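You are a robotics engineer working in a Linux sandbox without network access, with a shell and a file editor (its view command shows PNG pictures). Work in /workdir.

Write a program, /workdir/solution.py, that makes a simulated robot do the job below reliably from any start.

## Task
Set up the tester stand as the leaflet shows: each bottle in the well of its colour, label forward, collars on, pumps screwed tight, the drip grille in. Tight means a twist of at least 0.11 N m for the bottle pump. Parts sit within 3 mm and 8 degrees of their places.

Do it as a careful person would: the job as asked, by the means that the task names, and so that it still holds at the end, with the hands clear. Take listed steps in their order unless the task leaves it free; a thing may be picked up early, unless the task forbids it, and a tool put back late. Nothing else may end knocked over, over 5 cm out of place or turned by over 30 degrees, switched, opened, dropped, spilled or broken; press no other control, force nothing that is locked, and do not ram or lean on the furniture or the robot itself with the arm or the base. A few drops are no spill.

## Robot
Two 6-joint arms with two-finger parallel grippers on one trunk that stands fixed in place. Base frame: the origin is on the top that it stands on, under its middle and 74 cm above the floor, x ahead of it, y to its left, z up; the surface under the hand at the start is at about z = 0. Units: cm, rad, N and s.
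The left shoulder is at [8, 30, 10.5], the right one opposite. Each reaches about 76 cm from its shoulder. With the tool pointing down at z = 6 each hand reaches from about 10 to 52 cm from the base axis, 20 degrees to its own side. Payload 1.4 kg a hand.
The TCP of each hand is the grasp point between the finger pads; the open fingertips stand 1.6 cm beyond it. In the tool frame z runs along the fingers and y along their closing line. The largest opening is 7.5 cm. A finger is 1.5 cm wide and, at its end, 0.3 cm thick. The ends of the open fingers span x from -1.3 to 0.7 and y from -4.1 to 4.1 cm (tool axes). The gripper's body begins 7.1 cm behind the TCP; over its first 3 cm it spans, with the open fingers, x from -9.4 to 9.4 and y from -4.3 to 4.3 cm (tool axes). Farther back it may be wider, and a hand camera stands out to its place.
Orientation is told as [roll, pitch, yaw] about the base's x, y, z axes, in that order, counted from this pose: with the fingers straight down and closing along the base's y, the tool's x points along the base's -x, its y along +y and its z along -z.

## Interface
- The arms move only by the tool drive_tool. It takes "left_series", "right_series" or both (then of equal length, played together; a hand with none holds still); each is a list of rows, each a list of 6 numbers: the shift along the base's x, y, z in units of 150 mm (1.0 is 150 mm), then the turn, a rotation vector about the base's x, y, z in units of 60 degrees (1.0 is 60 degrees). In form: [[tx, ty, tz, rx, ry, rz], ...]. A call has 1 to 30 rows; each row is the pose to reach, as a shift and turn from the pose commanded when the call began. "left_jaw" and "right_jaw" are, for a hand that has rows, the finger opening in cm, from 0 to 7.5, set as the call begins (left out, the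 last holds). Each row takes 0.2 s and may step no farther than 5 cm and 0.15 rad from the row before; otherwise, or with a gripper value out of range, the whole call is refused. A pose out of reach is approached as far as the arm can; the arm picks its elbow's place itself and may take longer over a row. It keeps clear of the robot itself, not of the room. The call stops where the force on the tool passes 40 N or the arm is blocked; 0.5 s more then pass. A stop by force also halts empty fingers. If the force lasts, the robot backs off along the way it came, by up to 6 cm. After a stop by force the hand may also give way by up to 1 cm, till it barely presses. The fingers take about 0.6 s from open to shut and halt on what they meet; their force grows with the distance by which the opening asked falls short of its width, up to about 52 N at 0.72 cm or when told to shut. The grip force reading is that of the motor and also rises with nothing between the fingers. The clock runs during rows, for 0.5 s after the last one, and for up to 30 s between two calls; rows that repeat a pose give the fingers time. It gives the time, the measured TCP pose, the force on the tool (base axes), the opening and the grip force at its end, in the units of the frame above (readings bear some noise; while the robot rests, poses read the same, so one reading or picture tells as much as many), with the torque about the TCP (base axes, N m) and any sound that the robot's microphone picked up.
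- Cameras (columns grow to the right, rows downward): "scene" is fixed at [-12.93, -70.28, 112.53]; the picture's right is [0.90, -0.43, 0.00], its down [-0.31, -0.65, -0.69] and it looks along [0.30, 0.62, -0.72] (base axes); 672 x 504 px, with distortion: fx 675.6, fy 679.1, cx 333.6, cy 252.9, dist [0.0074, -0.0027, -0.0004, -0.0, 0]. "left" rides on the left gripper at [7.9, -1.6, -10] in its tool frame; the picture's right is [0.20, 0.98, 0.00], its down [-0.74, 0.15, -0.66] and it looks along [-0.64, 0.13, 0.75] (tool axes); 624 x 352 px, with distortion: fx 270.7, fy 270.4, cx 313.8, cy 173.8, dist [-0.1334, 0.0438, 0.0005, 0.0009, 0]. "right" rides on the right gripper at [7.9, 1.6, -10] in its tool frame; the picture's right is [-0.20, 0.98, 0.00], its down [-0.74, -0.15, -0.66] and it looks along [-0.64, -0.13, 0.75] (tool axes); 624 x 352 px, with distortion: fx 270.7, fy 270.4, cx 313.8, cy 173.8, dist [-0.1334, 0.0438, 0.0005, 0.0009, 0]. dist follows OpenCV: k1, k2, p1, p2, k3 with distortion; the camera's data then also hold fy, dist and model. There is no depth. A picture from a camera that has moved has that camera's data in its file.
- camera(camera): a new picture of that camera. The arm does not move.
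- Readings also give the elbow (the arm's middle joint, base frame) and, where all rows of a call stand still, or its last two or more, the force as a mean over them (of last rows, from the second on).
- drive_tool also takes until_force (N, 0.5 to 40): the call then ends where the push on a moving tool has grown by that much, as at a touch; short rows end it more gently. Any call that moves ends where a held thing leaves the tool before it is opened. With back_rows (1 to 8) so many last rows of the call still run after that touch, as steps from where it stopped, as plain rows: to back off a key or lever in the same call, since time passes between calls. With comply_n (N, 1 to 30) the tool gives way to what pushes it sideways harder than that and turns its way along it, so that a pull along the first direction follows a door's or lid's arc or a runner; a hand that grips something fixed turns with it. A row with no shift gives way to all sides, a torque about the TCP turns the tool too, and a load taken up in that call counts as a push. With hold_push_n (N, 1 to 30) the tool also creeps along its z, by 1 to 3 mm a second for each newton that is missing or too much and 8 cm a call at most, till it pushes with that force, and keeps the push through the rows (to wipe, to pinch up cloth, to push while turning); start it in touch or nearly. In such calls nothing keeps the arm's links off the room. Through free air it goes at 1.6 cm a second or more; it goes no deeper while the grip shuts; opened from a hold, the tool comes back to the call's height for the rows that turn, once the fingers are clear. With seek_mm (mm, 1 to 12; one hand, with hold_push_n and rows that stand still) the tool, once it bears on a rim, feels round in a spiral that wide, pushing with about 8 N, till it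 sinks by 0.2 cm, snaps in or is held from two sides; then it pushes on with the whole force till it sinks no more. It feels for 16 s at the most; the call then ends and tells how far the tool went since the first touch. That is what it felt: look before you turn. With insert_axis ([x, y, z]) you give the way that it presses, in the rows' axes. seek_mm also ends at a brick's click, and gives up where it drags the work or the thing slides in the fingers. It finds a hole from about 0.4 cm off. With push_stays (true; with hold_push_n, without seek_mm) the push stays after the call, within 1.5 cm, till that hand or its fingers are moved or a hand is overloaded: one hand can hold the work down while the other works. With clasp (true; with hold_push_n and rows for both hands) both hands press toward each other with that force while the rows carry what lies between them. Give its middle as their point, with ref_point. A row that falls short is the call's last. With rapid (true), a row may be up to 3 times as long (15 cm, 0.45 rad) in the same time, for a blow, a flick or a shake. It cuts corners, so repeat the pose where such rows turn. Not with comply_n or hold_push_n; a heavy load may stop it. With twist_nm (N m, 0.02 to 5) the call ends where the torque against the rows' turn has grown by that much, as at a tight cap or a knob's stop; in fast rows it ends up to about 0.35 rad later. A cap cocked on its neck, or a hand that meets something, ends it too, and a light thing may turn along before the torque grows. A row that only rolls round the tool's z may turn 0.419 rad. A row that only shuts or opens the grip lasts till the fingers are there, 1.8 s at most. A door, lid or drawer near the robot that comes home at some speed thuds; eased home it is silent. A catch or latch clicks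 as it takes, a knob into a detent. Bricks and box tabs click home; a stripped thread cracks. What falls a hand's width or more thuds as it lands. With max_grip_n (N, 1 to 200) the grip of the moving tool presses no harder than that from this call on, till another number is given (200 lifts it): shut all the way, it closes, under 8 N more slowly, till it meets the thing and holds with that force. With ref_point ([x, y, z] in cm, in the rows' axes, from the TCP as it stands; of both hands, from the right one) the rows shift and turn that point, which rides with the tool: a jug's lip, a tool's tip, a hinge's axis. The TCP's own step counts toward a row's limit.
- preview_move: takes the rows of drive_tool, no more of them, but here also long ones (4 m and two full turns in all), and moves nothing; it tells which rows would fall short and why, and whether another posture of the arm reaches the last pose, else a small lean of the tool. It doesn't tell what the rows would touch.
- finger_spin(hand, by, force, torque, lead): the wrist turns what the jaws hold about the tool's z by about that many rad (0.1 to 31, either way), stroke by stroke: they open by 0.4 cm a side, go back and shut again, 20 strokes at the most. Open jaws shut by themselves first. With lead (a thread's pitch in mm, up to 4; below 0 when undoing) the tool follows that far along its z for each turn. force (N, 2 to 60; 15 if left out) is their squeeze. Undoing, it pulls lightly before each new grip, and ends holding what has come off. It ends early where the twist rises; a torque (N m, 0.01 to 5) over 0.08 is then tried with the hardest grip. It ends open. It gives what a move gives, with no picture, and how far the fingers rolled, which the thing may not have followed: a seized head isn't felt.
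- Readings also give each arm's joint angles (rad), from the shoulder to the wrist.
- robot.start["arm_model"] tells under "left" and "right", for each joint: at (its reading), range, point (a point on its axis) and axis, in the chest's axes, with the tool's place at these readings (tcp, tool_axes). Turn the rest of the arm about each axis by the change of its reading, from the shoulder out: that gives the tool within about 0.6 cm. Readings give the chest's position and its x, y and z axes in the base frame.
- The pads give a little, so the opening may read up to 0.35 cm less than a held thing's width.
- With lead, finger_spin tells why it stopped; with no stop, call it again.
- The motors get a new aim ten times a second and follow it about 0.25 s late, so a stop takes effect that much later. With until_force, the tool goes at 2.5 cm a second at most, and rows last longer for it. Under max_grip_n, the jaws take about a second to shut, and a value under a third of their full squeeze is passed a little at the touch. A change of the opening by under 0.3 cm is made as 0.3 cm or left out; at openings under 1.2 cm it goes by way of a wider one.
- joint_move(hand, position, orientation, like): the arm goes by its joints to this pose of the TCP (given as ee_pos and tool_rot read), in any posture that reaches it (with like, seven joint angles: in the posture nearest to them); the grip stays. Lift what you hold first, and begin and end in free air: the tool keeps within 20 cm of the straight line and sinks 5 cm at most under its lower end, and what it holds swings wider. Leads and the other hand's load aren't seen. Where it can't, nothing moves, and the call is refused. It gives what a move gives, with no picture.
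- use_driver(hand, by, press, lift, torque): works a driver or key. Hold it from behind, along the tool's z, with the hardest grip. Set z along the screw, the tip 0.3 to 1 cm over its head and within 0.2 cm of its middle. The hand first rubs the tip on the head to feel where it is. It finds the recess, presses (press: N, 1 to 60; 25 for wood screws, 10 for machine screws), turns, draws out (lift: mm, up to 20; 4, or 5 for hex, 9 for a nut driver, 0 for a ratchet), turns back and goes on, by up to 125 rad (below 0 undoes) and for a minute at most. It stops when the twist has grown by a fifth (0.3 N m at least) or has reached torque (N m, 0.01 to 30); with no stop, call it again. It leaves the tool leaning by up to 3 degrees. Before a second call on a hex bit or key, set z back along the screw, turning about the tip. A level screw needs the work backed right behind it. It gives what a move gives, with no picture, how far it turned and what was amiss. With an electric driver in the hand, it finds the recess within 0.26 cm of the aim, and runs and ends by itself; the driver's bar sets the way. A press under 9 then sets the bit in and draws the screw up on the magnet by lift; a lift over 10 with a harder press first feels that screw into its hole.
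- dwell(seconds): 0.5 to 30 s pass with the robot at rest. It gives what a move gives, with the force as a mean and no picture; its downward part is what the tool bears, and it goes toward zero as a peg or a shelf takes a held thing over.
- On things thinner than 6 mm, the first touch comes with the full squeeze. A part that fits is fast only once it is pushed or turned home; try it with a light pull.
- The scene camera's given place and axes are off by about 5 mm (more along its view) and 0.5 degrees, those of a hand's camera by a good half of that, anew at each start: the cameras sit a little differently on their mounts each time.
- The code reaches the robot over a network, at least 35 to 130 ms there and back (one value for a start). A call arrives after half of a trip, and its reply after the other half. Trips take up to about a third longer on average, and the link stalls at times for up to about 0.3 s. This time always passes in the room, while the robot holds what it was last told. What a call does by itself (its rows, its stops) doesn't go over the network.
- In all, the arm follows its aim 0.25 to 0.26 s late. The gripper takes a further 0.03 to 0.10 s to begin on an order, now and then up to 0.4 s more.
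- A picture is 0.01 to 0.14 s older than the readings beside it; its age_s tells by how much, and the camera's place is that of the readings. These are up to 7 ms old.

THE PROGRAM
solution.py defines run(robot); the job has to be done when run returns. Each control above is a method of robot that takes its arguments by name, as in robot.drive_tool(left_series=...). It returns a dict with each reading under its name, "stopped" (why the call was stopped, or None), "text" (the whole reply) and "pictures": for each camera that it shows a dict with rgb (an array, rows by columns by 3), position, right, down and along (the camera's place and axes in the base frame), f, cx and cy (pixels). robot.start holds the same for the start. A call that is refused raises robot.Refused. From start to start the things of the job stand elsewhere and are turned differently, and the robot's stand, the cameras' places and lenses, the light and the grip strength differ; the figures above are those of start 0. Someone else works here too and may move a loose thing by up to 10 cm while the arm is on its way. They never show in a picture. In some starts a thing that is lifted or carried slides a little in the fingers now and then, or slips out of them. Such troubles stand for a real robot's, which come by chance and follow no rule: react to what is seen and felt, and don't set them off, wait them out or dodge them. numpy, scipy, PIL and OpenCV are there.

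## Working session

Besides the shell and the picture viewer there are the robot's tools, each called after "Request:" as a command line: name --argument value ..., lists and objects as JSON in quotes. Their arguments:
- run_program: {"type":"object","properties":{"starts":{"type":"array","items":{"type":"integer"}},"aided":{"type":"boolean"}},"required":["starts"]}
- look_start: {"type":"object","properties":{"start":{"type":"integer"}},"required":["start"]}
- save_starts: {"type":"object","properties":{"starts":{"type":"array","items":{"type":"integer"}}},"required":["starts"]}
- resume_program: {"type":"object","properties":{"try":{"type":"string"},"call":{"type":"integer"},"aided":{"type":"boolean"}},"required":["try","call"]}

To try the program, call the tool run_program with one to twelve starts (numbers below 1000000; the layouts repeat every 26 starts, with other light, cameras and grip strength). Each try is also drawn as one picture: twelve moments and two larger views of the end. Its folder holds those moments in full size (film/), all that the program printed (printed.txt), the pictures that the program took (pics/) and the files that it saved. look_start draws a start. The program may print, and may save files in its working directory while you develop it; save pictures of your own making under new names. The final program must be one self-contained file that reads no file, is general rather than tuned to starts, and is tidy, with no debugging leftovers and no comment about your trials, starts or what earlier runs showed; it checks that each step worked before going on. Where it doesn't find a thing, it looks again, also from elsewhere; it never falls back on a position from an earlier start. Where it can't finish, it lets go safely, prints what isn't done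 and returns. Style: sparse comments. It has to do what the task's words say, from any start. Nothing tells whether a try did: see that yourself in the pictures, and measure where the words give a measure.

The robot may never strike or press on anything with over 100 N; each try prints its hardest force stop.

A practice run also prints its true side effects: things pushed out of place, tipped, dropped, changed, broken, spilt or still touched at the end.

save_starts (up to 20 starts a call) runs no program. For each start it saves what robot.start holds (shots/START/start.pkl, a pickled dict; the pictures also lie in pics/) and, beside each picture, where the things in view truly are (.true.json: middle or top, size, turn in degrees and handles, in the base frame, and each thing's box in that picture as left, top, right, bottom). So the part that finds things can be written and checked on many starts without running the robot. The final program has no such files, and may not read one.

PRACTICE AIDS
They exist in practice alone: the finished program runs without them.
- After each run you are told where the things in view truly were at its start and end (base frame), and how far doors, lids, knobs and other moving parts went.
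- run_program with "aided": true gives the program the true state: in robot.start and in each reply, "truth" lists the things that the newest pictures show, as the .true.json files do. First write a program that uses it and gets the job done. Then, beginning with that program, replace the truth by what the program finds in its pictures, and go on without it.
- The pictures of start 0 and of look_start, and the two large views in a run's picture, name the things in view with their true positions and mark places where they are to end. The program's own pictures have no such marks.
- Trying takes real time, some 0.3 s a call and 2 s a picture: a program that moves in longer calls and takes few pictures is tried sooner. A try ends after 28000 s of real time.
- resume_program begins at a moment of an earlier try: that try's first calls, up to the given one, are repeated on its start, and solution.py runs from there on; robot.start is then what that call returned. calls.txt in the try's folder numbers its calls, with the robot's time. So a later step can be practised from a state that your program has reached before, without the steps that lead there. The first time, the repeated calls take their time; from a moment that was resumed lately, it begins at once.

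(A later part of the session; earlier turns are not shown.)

```bash
cd /workdir/dev; ls -la; wc -l p[0-9a-c].py; cat mk.sh; cat lib.py; ls /workdir /workdir/runs | head -150
```

```text
total 401292
drwxr-xr-x 5 agent agent      4096 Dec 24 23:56 .
drwxr-xr-x 7 agent agent      4096 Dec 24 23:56 ..
-rw-r--r-- 1 agent agent       828 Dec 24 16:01 a1.py
-rw-r--r-- 1 agent agent      2145 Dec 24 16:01 a2.py
-rw-r--r-- 1 agent agent      1503 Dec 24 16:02 a3.py
-rw-r--r-- 1 agent agent      2103 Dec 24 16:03 a4.py
-rw-r--r-- 1 agent agent      2263 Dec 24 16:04 a4b.py
-rw-r--r-- 1 agent agent       679 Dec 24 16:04 a5.py
-rw-r--r-- 1 agent agent       776 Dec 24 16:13 a6.py
-rw-r--r-- 1 agent agent       664 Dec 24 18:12 b1.py
-rw-r--r-- 1 agent agent       858 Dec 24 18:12 b2.py
-rw-r--r-- 1 agent agent       456 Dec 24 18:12 b3.py
-rw-r--r-- 1 agent agent      2003 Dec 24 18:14 b4.py
-rw-r--r-- 1 agent agent      1093 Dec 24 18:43 b5.py
-rw-r--r-- 1 agent agent      1186 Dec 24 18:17 b6.py
-rw-r--r-- 1 agent agent       710 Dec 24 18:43 b7.py
-rw-r--r-- 1 agent agent      1253 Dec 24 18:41 b8.py
-rw-r--r-- 1 agent agent      1214 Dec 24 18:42 b9.py
-rw-r--r-- 1 agent agent      3349 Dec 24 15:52 ba0.py
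drwxr-xr-x 2 agent agent      4096 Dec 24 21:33 bak19
drwxr-xr-x 2 agent agent      4096 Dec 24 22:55 bak20
drwxr-xr-x 2 agent agent      4096 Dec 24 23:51 bak21
-rw-r--r-- 1 agent agent      1381 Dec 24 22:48 bf.py
-rw-r--r-- 1 agent agent      1745 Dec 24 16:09 c1.py
-rw-r--r-- 1 agent agent       481 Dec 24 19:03 c2.py
-rw-r--r-- 1 agent agent       239 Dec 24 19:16 c3.py
-rw-r--r-- 1 agent agent      1739 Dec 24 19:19 c4.py
-rw-r--r-- 1 agent agent       570 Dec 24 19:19 c5.py
-rw-r--r-- 1 agent agent       747 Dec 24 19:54 c6.py
-rw-r--r-- 1 agent agent       518 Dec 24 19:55 c7.py
-rw-r--r-- 1 agent agent       784 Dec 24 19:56 c8.py
-rw-r--r-- 1 agent agent       700 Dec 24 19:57 c9.py
-rw-r--r-- 1 agent agent   2659968 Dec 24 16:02 cal.pkl
-rw-r--r-- 1 agent agent 407687196 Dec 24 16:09 cal2.pkl
-rw-r--r-- 1 agent agent      1439 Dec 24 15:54 col.py
-rw-r--r-- 1 agent agent      1425 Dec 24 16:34 d1.py
-rw-r--r-- 1 agent agent      3367 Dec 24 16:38 d2.py
-rw-r--r-- 1 agent agent       909 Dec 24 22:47 dr.py
-rw-r--r-- 1 agent agent      5054 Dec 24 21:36 dv.py
-rw-r--r-- 1 agent agent      6954 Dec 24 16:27 e1.py
-rw-r--r-- 1 agent agent      1383 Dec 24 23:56 e10.py
-rw-r--r-- 1 agent agent       473 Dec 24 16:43 e2.py
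-rw-r--r-- 1 agent agent      2821 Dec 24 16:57 e3.py
-rw-r--r-- 1 agent agent      2128 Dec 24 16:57 e4.py
-rw-r--r-- 1 agent agent       294 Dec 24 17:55 e5.py
-rw-r--r-- 1 agent agent       618 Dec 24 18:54 e6.py
-rw-r--r-- 1 agent agent       488 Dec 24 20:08 e7.py
-rw-r--r-- 1 agent agent      1885 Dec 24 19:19 e8.py
-rw-r--r-- 1 agent agent       903 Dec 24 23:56 e9.py
-rw-r--r-- 1 agent agent       255 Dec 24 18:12 ed.py
-rw-r--r-- 1 agent agent      1029 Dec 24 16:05 f1.py
-rw-r--r-- 1 agent agent      3057 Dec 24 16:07 f2.py
-rw-r--r-- 1 agent agent     16892 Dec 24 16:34 fix.pkl
-rw-r--r-- 1 agent agent      1401 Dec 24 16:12 g1.py
-rw-r--r-- 1 agent agent       859 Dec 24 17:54 g2.py
-rw-r--r-- 1 agent agent       774 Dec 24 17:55 g3.py
-rw-r--r-- 1 agent agent      2349 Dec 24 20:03 h1.py
-rw-r--r-- 1 agent agent       650 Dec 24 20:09 h2.py
-rw-r--r-- 1 agent agent       763 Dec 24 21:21 ins.py
-rw-r--r-- 1 agent agent       463 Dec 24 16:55 k1.py
-rw-r--r-- 1 agent agent       930 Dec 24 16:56 k2.py
-rw-r--r-- 1 agent agent       819 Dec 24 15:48 kin0.py
-rw-r--r-- 1 agent agent      2766 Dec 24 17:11 lib.py
-rw-r--r-- 1 agent agent       998 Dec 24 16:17 m1.py
-rw-r--r-- 1 agent agent      1817 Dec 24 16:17 m2.py
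-rw-r--r-- 1 agent agent      1201 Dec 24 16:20 m3.py
-rw-r--r-- 1 agent agent      1407 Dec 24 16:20 m4.py
-rw-r--r-- 1 agent agent       644 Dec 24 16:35 m5.py
-rwxr-xr-x 1 agent agent       219 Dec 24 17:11 mk.sh
-rw-r--r-- 1 agent agent       715 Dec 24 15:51 mont.py
-rw-r--r-- 1 agent agent       892 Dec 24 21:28 n1.py
-rw-r--r-- 1 agent agent      1935 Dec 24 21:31 n2.py
-rw-r--r-- 1 agent agent      1226 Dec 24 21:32 n3.py
-rw-r--r-- 1 agent agent      1006 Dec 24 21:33 n4.py
-rw-r--r-- 1 agent agent       617 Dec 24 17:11 o1.py
-rw-r--r-- 1 agent agent       746 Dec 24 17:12 o2.py
-rw-r--r-- 1 agent agent      6017 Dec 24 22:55 p0.py
-rw-r--r-- 1 agent agent     16346 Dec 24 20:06 p1.py
-rw-r--r-- 1 agent agent     19162 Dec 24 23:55 p2.py
-rw-r--r-- 1 agent agent      6403 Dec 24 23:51 p3.py
-rw-r--r-- 1 agent agent     11843 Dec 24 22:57 p4.py
-rw-r--r-- 1 agent agent     16226 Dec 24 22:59 p5.py
-rw-r--r-- 1 agent agent     10979 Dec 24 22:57 p6.py
-rw-r--r-- 1 agent agent     18694 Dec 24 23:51 p7.py
-rw-r--r-- 1 agent agent     11698 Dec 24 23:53 p8.py
-rw-r--r-- 1 agent agent     10525 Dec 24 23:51 p9.py
-rw-r--r-- 1 agent agent      6849 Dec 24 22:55 pa.py
-rw-r--r-- 1 agent agent     11341 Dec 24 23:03 pb.py
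-rw-r--r-- 1 agent agent       951 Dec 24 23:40 pin.py
-rw-r--r-- 1 agent agent       390 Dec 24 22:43 q.py
-rw-r--r-- 1 agent agent       984 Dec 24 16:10 s1.py
-rw-r--r-- 1 agent agent      2697 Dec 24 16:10 s2.py
-rw-r--r-- 1 agent agent       624 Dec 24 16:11 s3.py
-rw-r--r-- 1 agent agent       555 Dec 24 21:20 sl.py
-rw-r--r-- 1 agent agent      1070 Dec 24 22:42 sp.py
-rw-r--r-- 1 agent agent      2011 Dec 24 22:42 sp2.py
-rw-r--r-- 1 agent agent      2484 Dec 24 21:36 st.py
-rw-r--r-- 1 agent agent      4334 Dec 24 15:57 stands.pkl
-rw-r--r-- 1 agent agent       894 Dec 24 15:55 t1.py
-rw-r--r-- 1 agent agent      2192 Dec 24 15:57 t2.py
-rw-r--r-- 1 agent agent       415 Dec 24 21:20 tb.py
-rw-r--r-- 1 agent agent      1128 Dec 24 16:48 tr.py
-rw-r--r-- 1 agent agent      2777 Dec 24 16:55 u.py
-rw-r--r-- 1 agent agent      1581 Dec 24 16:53 v.py
-rw-r--r-- 1 agent agent      1221 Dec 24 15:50 x0.py
-rw-r--r-- 1 agent agent      1632 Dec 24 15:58 x1.py
   191 p0.py
   319 p1.py
   423 p2.py
   121 p3.py
   245 p4.py
   256 p5.py
   195 p6.py
   309 p7.py
   185 p8.py
   188 p9.py
   123 pa.py
   237 pb.py
  2792 total
#!/bin/sh
cd /workdir/dev; cat p[0-9a-c].py > ../solution.py; for f in "$@"; do echo >> ../solution.py; echo >> ../solution.py; cat $f >> ../solution.py; done; python -m py_compile ../solution.py; rm -rf ../__pycache__
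from u import *
import glob,time
for _f in sorted(glob.glob('/workdir/dev/p[0-9a-c].py')): exec(compile(open(_f).read(),_f,'exec'))
def rd(o,h): return pose(o[h+'_ee_pos'],Rotation.from_euler('xyz',o[h+'_tool_rot']).as_matrix()@TOOL_DOWN)
def overlay(pic,draw,T,im=None,k=1,box=(0,0),col=(255,0,0)):
    e=Edges(pic,inv(pic.pose)@T); draw(e)
    for _,P,_,_ in e.parts:
        for p in e.pixels(P): cv2.circle(im,(int(round((p[0]-box[0])*k)),int(round((p[1]-box[1])*k))),1 if k>2.5 else 0,col,-1)
    return im
def crop(pic,P,r,k,items=(),gain=1.3,flip=True):
    c=pic.project([P])[0].round().astype(int); box=(c[0]-r,c[1]-r,c[0]+r,c[1]+r); im=zoom(pic.raw,box,k,0,gain)
    for d,T in items: overlay(pic,d,T,im,k,box)
    return im[::-1,::-1].copy() if flip and pic.raw.shape[0]==352 else im
def tile(L,n): return vcat([hcat(L[i:i+n]) for i in range(0,len(L),n)])
def unpack(d):
    p=Picture.__new__(Picture); p.__dict__.update(d); p.masks={}; return p
def shapefit(make,p0,insts,spread,steps=None,iters=4):
    """insts: list of [T, pics]"""
    K=list(p0); x=np.array([p0[k] for k in K],float)
    for it in range(iters):
        H=np.eye(len(K))/.3**2; g=np.zeros(len(K)); Q=[]
        for I in insts:
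            draw=make(dict(zip(K,x))); f=Fit(draw,I[0],I[1],spread,(4,3,2,2) if it else (8,5,3,2)); I[0]=f.pose; Q.append(f.quality)
            Hn=np.zeros((len(K)+6,)*2); gn=np.zeros(len(K)+6)
            for pic in I[1]:
                def pts(xx,T):
                    e=Edges(pic,inv(pic.pose)@T); make(dict(zip(K,xx)))(e); return e
                e=pts(x,I[0]); F=e.search(3)
                if not F: continue
                P,N,U,w=F; uv=e.pixels(P); r=np.sum((uv-U)*N,1); J=[]
                for k in range(len(K)):
                    e2=pts(x+.02*np.eye(len(K))[k],I[0]); P2=np.concatenate([a[1] for a in e2.parts]); N2=np.concatenate([a[2] for a in e2.parts]); u2=e2.pixels(P2)
                    j=(norm(P[:,None]-P2)+(N@N2.T<.9)*9).argmin(1); J.append(np.clip(np.sum((u2[j]-uv)*unit(N+N2[j]),1)/.02,-30,30)*(norm(P-P2[j])<.3))
                for k in range(6): J.append(np.sum((pic.project(carry(displaced(I[0],1e-3*np.eye(6)[k]),P))-uv)*N,1)/1e-3)
                J=np.array(J).T; W=w/(1+(r/.8)**2); Hn+=J.T@(J*W[:,None]); gn+=J.T@(W*r)
            n=len(K); Hn[n:,n:]+=np.diag(np.array(spread,float)**-2); A=Hn[:n,n:]@np.linalg.inv(Hn[n:,n:]); H+=Hn[:n,:n]-A@Hn[n:,:n]; g+=gn[:n]-A@gn[n:]
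        x=x-np.linalg.solve(H,g)
    print({k:round(float(v),3) for k,v in zip(K,x)},'sd',np.sqrt(np.diag(np.linalg.inv(H))),'q',np.round(Q,2))
    return dict(zip(K,x))
def near_pics(P,c,n,h):
    L=[p for p in P if p.camera==h and p.shows(p.project(c+grid([-2,2],[-2,2],[0]))).all()]
    return sorted(L,key=lambda p:norm(p.pose[:3,3]-c))[:n]
/workdir:
dev
pics
runs
shots
solution.py
start0

/workdir/runs:
003_start4
004_start4
005_start1
005_start17
005_start2
005_start24
006_start4
007_start16
007_start4
008_start4
009_start4
010_start4
011_start1
011_start4
012_start1
012_start4
013_start4
014_start1
014_start4
015_start2
015_start6
015_start8
016_start4
016_start6
017_start4
018_start1
018_start2
018_start4
018_start6
018_start8
018_start9
019_start0
019_start10
019_start11
019_start12
019_start13
019_start14
019_start2
019_start3
019_start5
019_start7
019_start8
019_start9
020_start0
020_start10
020_start12
020_start13
020_start15
020_start16
020_start17
020_start18
020_start19
020_start3
020_start5
020_start8
021_start12
022_start29
022_start31
022_start34
022_start38
022_start41
022_start42
022_start46
022_start47
022_start48
022_start49
022_start50
022_start51
023_start13
023_start39
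```

```bash
cd /workdir/dev; cat p7.py
```

```text
# ---------------------------------------------------------------- keeping track of the things

JITTER = np.diag(np.square([0.25, 0.25, 0.18, 0.012, 0.012, 0.02]))


class Lookout(Rig):
    """Finds the things, and finds them again when they have moved. A thing is sure once it was seen well from near."""

    def __init__(self, robot):
        super().__init__(robot)
        self.random, self.blanks = np.random.default_rng(0), {}
        self.tags = np.zeros((4, 4))
        self.cells, self.scanned, self.bare = np.zeros((0, 3)), np.zeros(0), 0.0

    def of_kind(self, kind, colour=None):
        return [thing for thing in self.things if isinstance(thing, kind) and colour in (None, thing.colour)]

    def missing(self):
        wanted = [(Bottle, colour, 1) for colour in COLOURS] + [(Collar, None, 4), (Pump, None, 4), (Grille, None, 1)]
        return [(kind, colour) for kind, colour, count in wanted if sum(t.sure for t in self.of_kind(kind, colour)) < count]

    def on_table(self, points):
        """Whether points lie on the table round the stand, where an arm can get at them."""
        x, y, _ = carry(inv(self.stand.pose), points).T
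        out = np.min([norm(points[:, :2] - base[:2]) for base in BASES.values()], 0)
        return (np.abs(x + 4) < 60) & (np.abs(y + 4) < 34) & (out > 7) & (out < 80) & (norm(points[:, :2]) > 6)

    def is_bare(self, points):
        """Whether the table itself has been seen all round under points."""
        bare = cv2.erode(cv2.morphologyEx(self.bare, cv2.MORPH_CLOSE, np.ones((5, 5))), np.ones((7, 7)))
        return sample(bare, (points[..., :2] - AREA[0])[..., ::-1]) > 0.7

    def floors(self, picture, uv, z):
        """The points seen at a pixel that are z above the table or above the stand's top."""
        spots = [picture.on_level(uv, z + level)[0] for level in (0, Stand.TOP)]
        low, high = [(np.abs(point(inv(self.stand.pose), p)[:2]) < (Stand.LENGTH, Stand.DEPTH)).all() for p in spots]
        return spots[1:] if low else spots if high else spots[:1]

    def in_view(self, picture, thing):
        marks = carry(thing.pose, thing.skin)
        return np.mean(picture.shows(picture.project(marks)) & ~self.covers(thing).block(picture.pose[:3, 3], marks))

    def unexplained(self, picture, kind):
        mask = picture.hidden.copy()
        clouds = [corners(s) for t in self.standing() if t.sure and isinstance(t, (kind, Leaflet)) for s in t.solids()]
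        clouds += [corners(s) for arm in self.arms.values() if arm.load for s in arm.load.solids(arm.tool @ arm.grip)]
        if kind in (Bottle, Collar):
            clouds.append(carry(self.stand.pose, grid([-15, 15], [-0.9, 0.2], [Stand.TOP])))
            if point(inv(self.stand.pose), picture.pose[:3, 3])[1] < -Stand.DEPTH:
                clouds.append(carry(self.stand.pose, grid([-16, 16], [-Stand.DEPTH], [0, Stand.TOP])))
        for cloud in clouds:
            picture.hide(cloud, 2, mask)
        return mask < 0.5

    def candidates(self, picture, kind, colour):
        """Things of one kind, fitted to what is still unexplained in the picture."""
        covers = self.covers()
        for starts, spread in GUESSES[kind](picture, self.unexplained(picture, kind), colour, self.floors):
            thing = kind(starts[0], colour)
            if self.on_table(thing.centre[None])[0] and self.in_view(picture, thing) > 0.15:
                fit = fit_thing(thing, picture, starts, spread, 1.8 if kind is Bottle else 0.9, covers)
                thing.pose, thing.spread = fit.pose, fit.covariance
                thing.merit = fit.quality ** 2 * fit.share * thing.odds(fit.pose) * min(picture.scale(thing.centre), 14)
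                if fit.quality > (0.2 if kind is Grille else 0.38) and fit.support > 6:
                    yield thing, fit

    def judge(self, thing, fit, picture):
        """Reads a bottle's label or a pump's spout, and tells whether the picture leaves no doubt about the thing."""
        scale = picture.scale(thing.centre)
        if isinstance(thing, Pump) and scale > 11 and fit.quality > 0.4:
            turn = spout_turn(picture, thing.pose, [t for t in self.of_kind(Pump) if t.sure and norm(t.centre - thing.centre) > 2.5])
            if abs(turn) > 0.35:
                other = Fit(thing.draw, thing.pose @ flat(0, 0, turn), [picture], thing.spread + JITTER, (3, 2, 2), covers=self.covers(thing))
                thing.pose = other.pose if other.support > fit.support + 5 else thing.pose
        if isinstance(thing, Bottle) and scale > 6.5 and fit.quality > 0.5:
            thing.label += label_evidence(picture, thing, self.covers(thing))
            if thing.label < 0:
                thing.pose, thing.label = thing.pose @ flat(0, 0, PI), -thing.label
        if isinstance(thing, Grille):
            return fit.quality > 0.55 and fit.share > 0.4 and scale > 7 and count_slots(picture, thing.pose, self.covers(thing)) == 0
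        eased = 0.04 * min(len(thing.views), 3)
        return (fit.quality > 0.58 - eased and fit.share > 0.6 - 1.5 * eased and scale > 9 - 12 * eased
                and (thing.ready or len(thing.views) > 2))

    def discover(self, picture, kind, colour):
        found = sorted(self.candidates(picture, kind, colour), key=lambda item: -item[0].merit)
        stale = [old for old in self.of_kind(kind, colour) if not old.sure]
        apart = {Grille: 15.0, Bottle: 5.0}.get(kind, 2.8)
        for thing, fit in found:
            rivals = [old for old in self.of_kind(kind, colour) if norm(old.centre - thing.centre) < apart]
            if any(old not in stale for old in rivals):
                continue
            stale = [old for old in stale if old not in rivals]
            for old in rivals:
                if isinstance(thing, Bottle) and old.pose[:3, 0] @ thing.pose[:3, 0] < 0:
                    thing.pose = thing.pose @ flat(0, 0, PI)
                thing.views, thing.failures, thing.stuck, thing.tried = old.views, old.failures, old.stuck, old.tried
                thing.label = old.label * (abs(old.pose[:3, 0] @ thing.pose[:3, 0]) > 0.85)
            thing.sure = self.judge(thing, fit, picture) and (kind, colour) in self.missing()
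            if thing.sure or all(thing.merit > 0.8 * old.merit for old in rivals):
                self.things = [old for old in self.things if old not in rivals] + [thing]
        for old in stale:
            if picture.camera != "scene" and picture.scale(old.centre) > 6 and self.in_view(picture, old) > 0.7:
                old.merit *= 0.3
        keep = (kind, colour) in self.missing()
        self.things = [t for t in self.things if t.sure or t not in self.of_kind(kind, colour) or (keep and t.merit > 0.15)]

    def refit(self, thing, picture, slack=1.0):
        """Fits a known thing anew; None where the picture shows too little of it."""
        if self.in_view(picture, thing) < 0.2:
            return None
        starts = [thing.pose] + ([align_grille(picture, thing.pose, 0.6)] if isinstance(thing, Grille) else [])
        fit = fit_thing(thing, picture, starts, thing.spread + slack ** 2 * JITTER, 0.5 + 0.3 * slack, self.covers(thing), thing.pose)
        return fit if fit.share > 0.2 and fit.expected > 10 else None

    def check(self, thing, picture):
        """Follows a sure thing in a new picture; tells whether it was seen where it should be."""
        scale = picture.scale(thing.centre)
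        if picture.camera == "scene":
            fit = self.refit(thing, picture, 2.0)
        else:
            fit = self.refit(thing, picture) if scale > 7 else None
        if fit is None:
            return False
        if fit.quality > 0.42 and fit.strain < 5:
            if scale > 8 and picture.camera != "scene" and fit.share > 0.3:
                thing.pose, thing.spread = fit.pose, fit.covariance
                self.judge(thing, fit, picture)
            return True
        if fit.share > 0.5 and (scale > 9 or fit.quality < (0.03 if isinstance(thing, Grille) else 0.2)):
            self.doubt(thing)
        return False

    def doubt(self, thing):
        """The thing may have moved: it is looked for anew, beginning round its last place."""
        thing.sure, thing.seated, thing.merit, thing.label, thing.views = False, False, 1.5, 0.0, []
        self.scanned *= np.where(norm(self.cells - thing.centre) < 16, 0.0, 0.8)

    def notice(self, picture):
        """Brings all that is known up to date with a picture; gives the things that it confirms."""
        confirmed = [t for t in self.standing(self.stand, *self.fixtures) if t.sure and not t.seated and self.check(t, picture)]
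        for kind, colour in self.missing():
            self.discover(picture, kind, colour)
        certain = [t for t in self.loose() if t.sure]
        self.things = [t for t in self.things if t.sure or self.gaps(t, t.pose[None], certain)[0] > -1]
        eye = picture.pose[:3, 3]
        seen = picture.shows(picture.project(self.cells)) & ~self.covers().block(eye, self.cells)
        sharpness = np.minimum(picture.scale(self.cells) * np.sqrt(np.abs(unit(eye - self.cells)[:, 2])) / 7, 1)
        self.scanned = np.maximum(self.scanned, seen * sharpness * (0.6 if picture.camera == "scene" else 1))
        xs, ys, uv = from_above(picture, 1.0, 0.0)
        hidden = self.covers().block(eye, grid(xs, ys, [0])).reshape(uv.shape[:2]) | ~picture.shows(uv)
        self.bare = np.maximum(self.bare, sample(picture.mask("table"), uv) * ~hidden, dtype=np.float32)
        if picture.camera != "scene":
            self.follow_fixtures(picture)
        return confirmed

    def follow_fixtures(self, picture):
        """The leaflet stands loose; the rack is bolted down, but seems a little off where the arm is."""
        leaflet, rack = self.fixtures[:2]
        if picture.scale(leaflet.centre) > 5:
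            fit = fit_thing(leaflet, picture, [leaflet.pose], leaflet.spread + JITTER * 0.2, 2.0, self.covers(leaflet))
            if fit.quality > 0.45 and fit.support > 15:
                leaflet.pose, leaflet.spread = flat(*fit.pose[:2, 3], yaw_of(fit.pose)), fit.covariance + JITTER * 0.5
        rack.pose = self.stand.pose @ Rack.BESIDE_STAND
        if picture.scale(rack.centre) > 9:
            fit = fit_thing(rack, picture, [rack.pose], rack.SPREAD, 1.0, self.covers(rack))
            if fit.quality > 0.55 and fit.support > 25 and fit.strain < 3.5:
                rack.pose = fit.pose

    def best_view(self, arms, points, gain, avoid=()):
        """The arm and posture whose picture gains most; gain(scales, directions) rates each point from each posture."""
        options = []
        for arm in arms:
            pool, blank = self.pools[arm.hand], self.blanks[arm.hand]
            pool = pool[self.random.random(len(pool)) < min(1.0, 150 / len(points) + 0.2)]
            cameras = forward(arm.hand, pool) @ self.calibration.mount(arm.hand)
            local = carry(inv(cameras), points)
            scales = blank.focal[0] / norm(local) * blank.shows(blank.lens(local))
            directions = unit(cameras[:, None, :3, 3] - points)
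            effort = 1 + travel(arm.q, pool) / 45 + 0.25 * (not self.other(arm).parked)
            for q in avoid:
                effort *= 1 + 3 * np.exp(-0.5 * (norm(pool - q) / 0.7) ** 2)
            gains = gain(scales, directions) / effort[:, None]
            best = np.argsort(-gains.sum(1))[:90]
            best = best[self.room(arm).clearance(pool[best], arm.balls(7.5)) > 2.3][:25]
            options += [(gains[k], cameras[k, :3, 3], arm, pool[k]) for k in best]
        covers = Covers([s for t in self.standing() if t.sure and not isinstance(t, Collar) for s in t.solids()])
        worth = [gains[~covers.block(eye, points)].sum() for gains, eye, _, _ in options]
        if not options or max(worth) <= 0:
            raise Trouble("no free place to look from")
        return options[int(np.argmax(worth))][2:]

    def look_for(self, kinds):
        """One more picture, from where it helps most with unsure things of these kinds and with unseen table."""
        lacking = [(kind, colour) for kind, colour in self.missing() if kind in kinds]
        unsure = [t for t in self.things if not t.sure and (type(t), t.colour) in lacking]
        unsure = sorted(unsure, key=lambda t: -t.merit * 0.6 ** len(t.views))[:14]
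        marks = [carry(t.pose, t.skin[np.linspace(0, len(t.skin) - 1, 6).astype(int)] * 1.15) + 0.4 * EZ for t in unsure]
        if self.scanned.mean() > 0.85:
            self.scanned *= 0.4

        def gain(scales, directions):
            gains = np.zeros(scales.shape)
            for k, thing in enumerate(unsure):
                own = slice(6 * k, 6 * k + 6)
                way = directions[:, own].mean(1)
                appeal = min(thing.merit, 2.0) * 0.6 ** len(thing.views) * (0.3 + (scales[:, own] > 0).mean(1) ** 3)
                for earlier in thing.views:
                    appeal = appeal * np.minimum(0.15 + angle_between(way, earlier), 1)
                if isinstance(thing, Bottle):
                    appeal = appeal * (0.3 + np.minimum(1.4 * np.abs(way @ thing.pose[:3, 1]), 0.7))
                if isinstance(thing, Grille):
                    appeal = appeal * np.clip(2 * way @ thing.pose[:3, 2], 0.05, 1)
                gains[:, own] = appeal[:, None] * np.clip((scales[:, own] - 5) / 6, 0, 1) ** 2
            rest = slice(6 * len(unsure), None)
            sharpness = np.minimum(scales[:, rest] * np.sqrt(np.abs(directions[:, rest, 2])) / 7, 1)
            gains[:, rest] = 0.06 * np.maximum(sharpness - self.scanned, 0) * (1.2 - self.scanned)
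            return gains

        arm, q = self.best_view(self.arms.values(), np.concatenate(marks + [self.cells]), gain)
        self.go(arm, q, 7.5)
        picture = self.look(arm.hand)
        for thing in unsure:
            if picture.scale(thing.centre) > 6 and picture.shows(picture.project(thing.centre)):
                thing.views.append(unit(picture.pose[:3, 3] - thing.centre))
        self.notice(picture)

    def search(self, *kinds, pictures=30):
        """Looks round until all things of these kinds are sure."""
        for _ in range(pictures):
            if not any(kind in kinds for kind, _ in self.missing()):
                return True
            self.look_for(kinds)
        return False

    def find_stand(self):
        fits = []
        for swings in ((0.8, 0.8), (1.6, 1.6), (0.0, 0.0), (1.6, 0.0), (0.0, 1.6)):
            for arm, swing in zip(self.arms.values(), swings):
                arm.glide([self.resting(arm, 0.0), self.resting(arm, swing)], jaw=7.5)
                arm.parked = swing == 0.8
            picture = self.look("scene")
            guesses = guess_stands(picture)
            fits.append(fit_thing(Stand(guesses[0]), picture, guesses, (2, 2, 0.8, 0.009, 0.009, 0.06), 1.5))
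            if fits[-1].quality > 0.42 and fits[-1].share > 0.8:
                break
        fit = max(fits, key=lambda fit: fit.quality * fit.share)
        if fit.quality * fit.share < 0.2:
            raise Trouble("the stand is not in sight")
        self.stand = Stand(flat(*fit.pose[:2, 3], yaw_of(fit.pose)))
        self.stand.sure, self.calibration.origin = True, self.stand.pose

    def read_tags(self, picture):
        """Notes the colours of the tags in front of the wells; the wells get theirs once three are plain."""
        uv = picture.project(carry(self.stand.pose, Stand.TAGS[:, None] + grid([-1.5, -0.5, 0.5, 1.5], [0], [0])))
        self.tags += [(sample(picture.mask(colour), uv) * picture.shows(uv)).mean(1) for colour in COLOURS]
        order = max(itertools.permutations(range(4)), key=lambda order: self.tags[order, range(4)].sum())
        if (self.tags[order, range(4)] > 0.6 * self.tags.sum(0) + 0.2).sum() >= 3:
            self.stand.colours = [COLOURS[k] for k in order]

    def get_bearings(self):
        """Finds the stand and what is round it, and learns how the cameras sit on the hands."""
        fingers = {hand: [self.develop(hand, self.robot.start["pictures"][hand])] for hand in HANDS}
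        self.find_stand()
        for hand in HANDS:
            fingers[hand].append(self.develop(hand, self.robot.camera(camera=hand)["pictures"][hand]))
            self.calibration.see_fingers(hand, fingers[hand])
            blank = self.blanks[hand] = fingers[hand][1]
            blank.hidden, blank.pose = np.zeros_like(blank.hidden), self.calibration.mount(hand)
            blank.hidden[:8], blank.hidden[290:], blank.hidden[:, :10], blank.hidden[:, -10:] = 1, 1, 1, 1
            for cloud in finger_clouds(7.5):
                blank.hide(cloud, 8)
        cells = grid(*(np.arange(*ends, 3.5) for ends in AREA.T), [1.2])
        scene, at = self.look("scene"), self.stand.pose
        leaflet, rack = Leaflet(at), Rack(at @ Rack.BESIDE_STAND)
        starts = [at @ flat(x, y, 0.03) for x in np.arange(-14, 23, 4) for y in (27, 30, 33)]
        leaflet.pose = fit_thing(leaflet, scene, starts, (3, 2, 0.1, 0.003, 0.003, 0.08), 3).pose
        wall = Wall(at @ flat(0, max((inv(at) @ leaflet.pose)[1, 3], 30) + 11))
        self.fixtures = [leaflet, rack, wall, Cartons(at @ Cartons.BESIDE_STAND)]
        for fixture in self.fixtures:
            fixture.sure = True
        inside = np.min([distance_to(s, cells) for t in self.fixtures for s in t.solids()], 0) < 0.5
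        cells[distance_to(self.stand.solids()[0], cells) < 0, 2] += Stand.TOP
        self.cells = cells[self.on_table(cells) & ~inside]
        self.scanned = np.zeros(len(self.cells))
        self.notice(scene)

    def calibrate_both(self):
        for arm in sorted(self.arms.values(), key=lambda arm: norm(BASES[arm.hand] - self.stand.pose[:3, 3])):
            self.calibrate(arm)
        if "tag" in self.stand.colours or min(map(self.calibration.count, HANDS)) < 2:
            raise Trouble("the stand and the colours of its wells can't be made out")

    def calibrate(self, arm):
        marks = np.r_[Stand.TAGS, Stand.TAGS, grid([-16, 16], [-6, 6], [Stand.TOP])] + 0.3 * EZ
        visited = []
        while len(visited) < 8 and (self.calibration.count(arm.hand) < 4 or "tag" in self.stand.colours):
            _, q = self.best_view([arm], carry(self.stand.pose, marks), lambda scales, directions: np.minimum(scales, 11)
                                  * np.minimum(directions[..., 2], 0.7), visited)
            visited.append(q)
            self.go(arm, q, 7.5)
            picture = self.look(arm.hand)
            if self.calibration.count(arm.hand):
                self.notice(picture)
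                self.read_tags(picture)
            if len(visited) == 2:
                self.notice(self.look("scene"))
```

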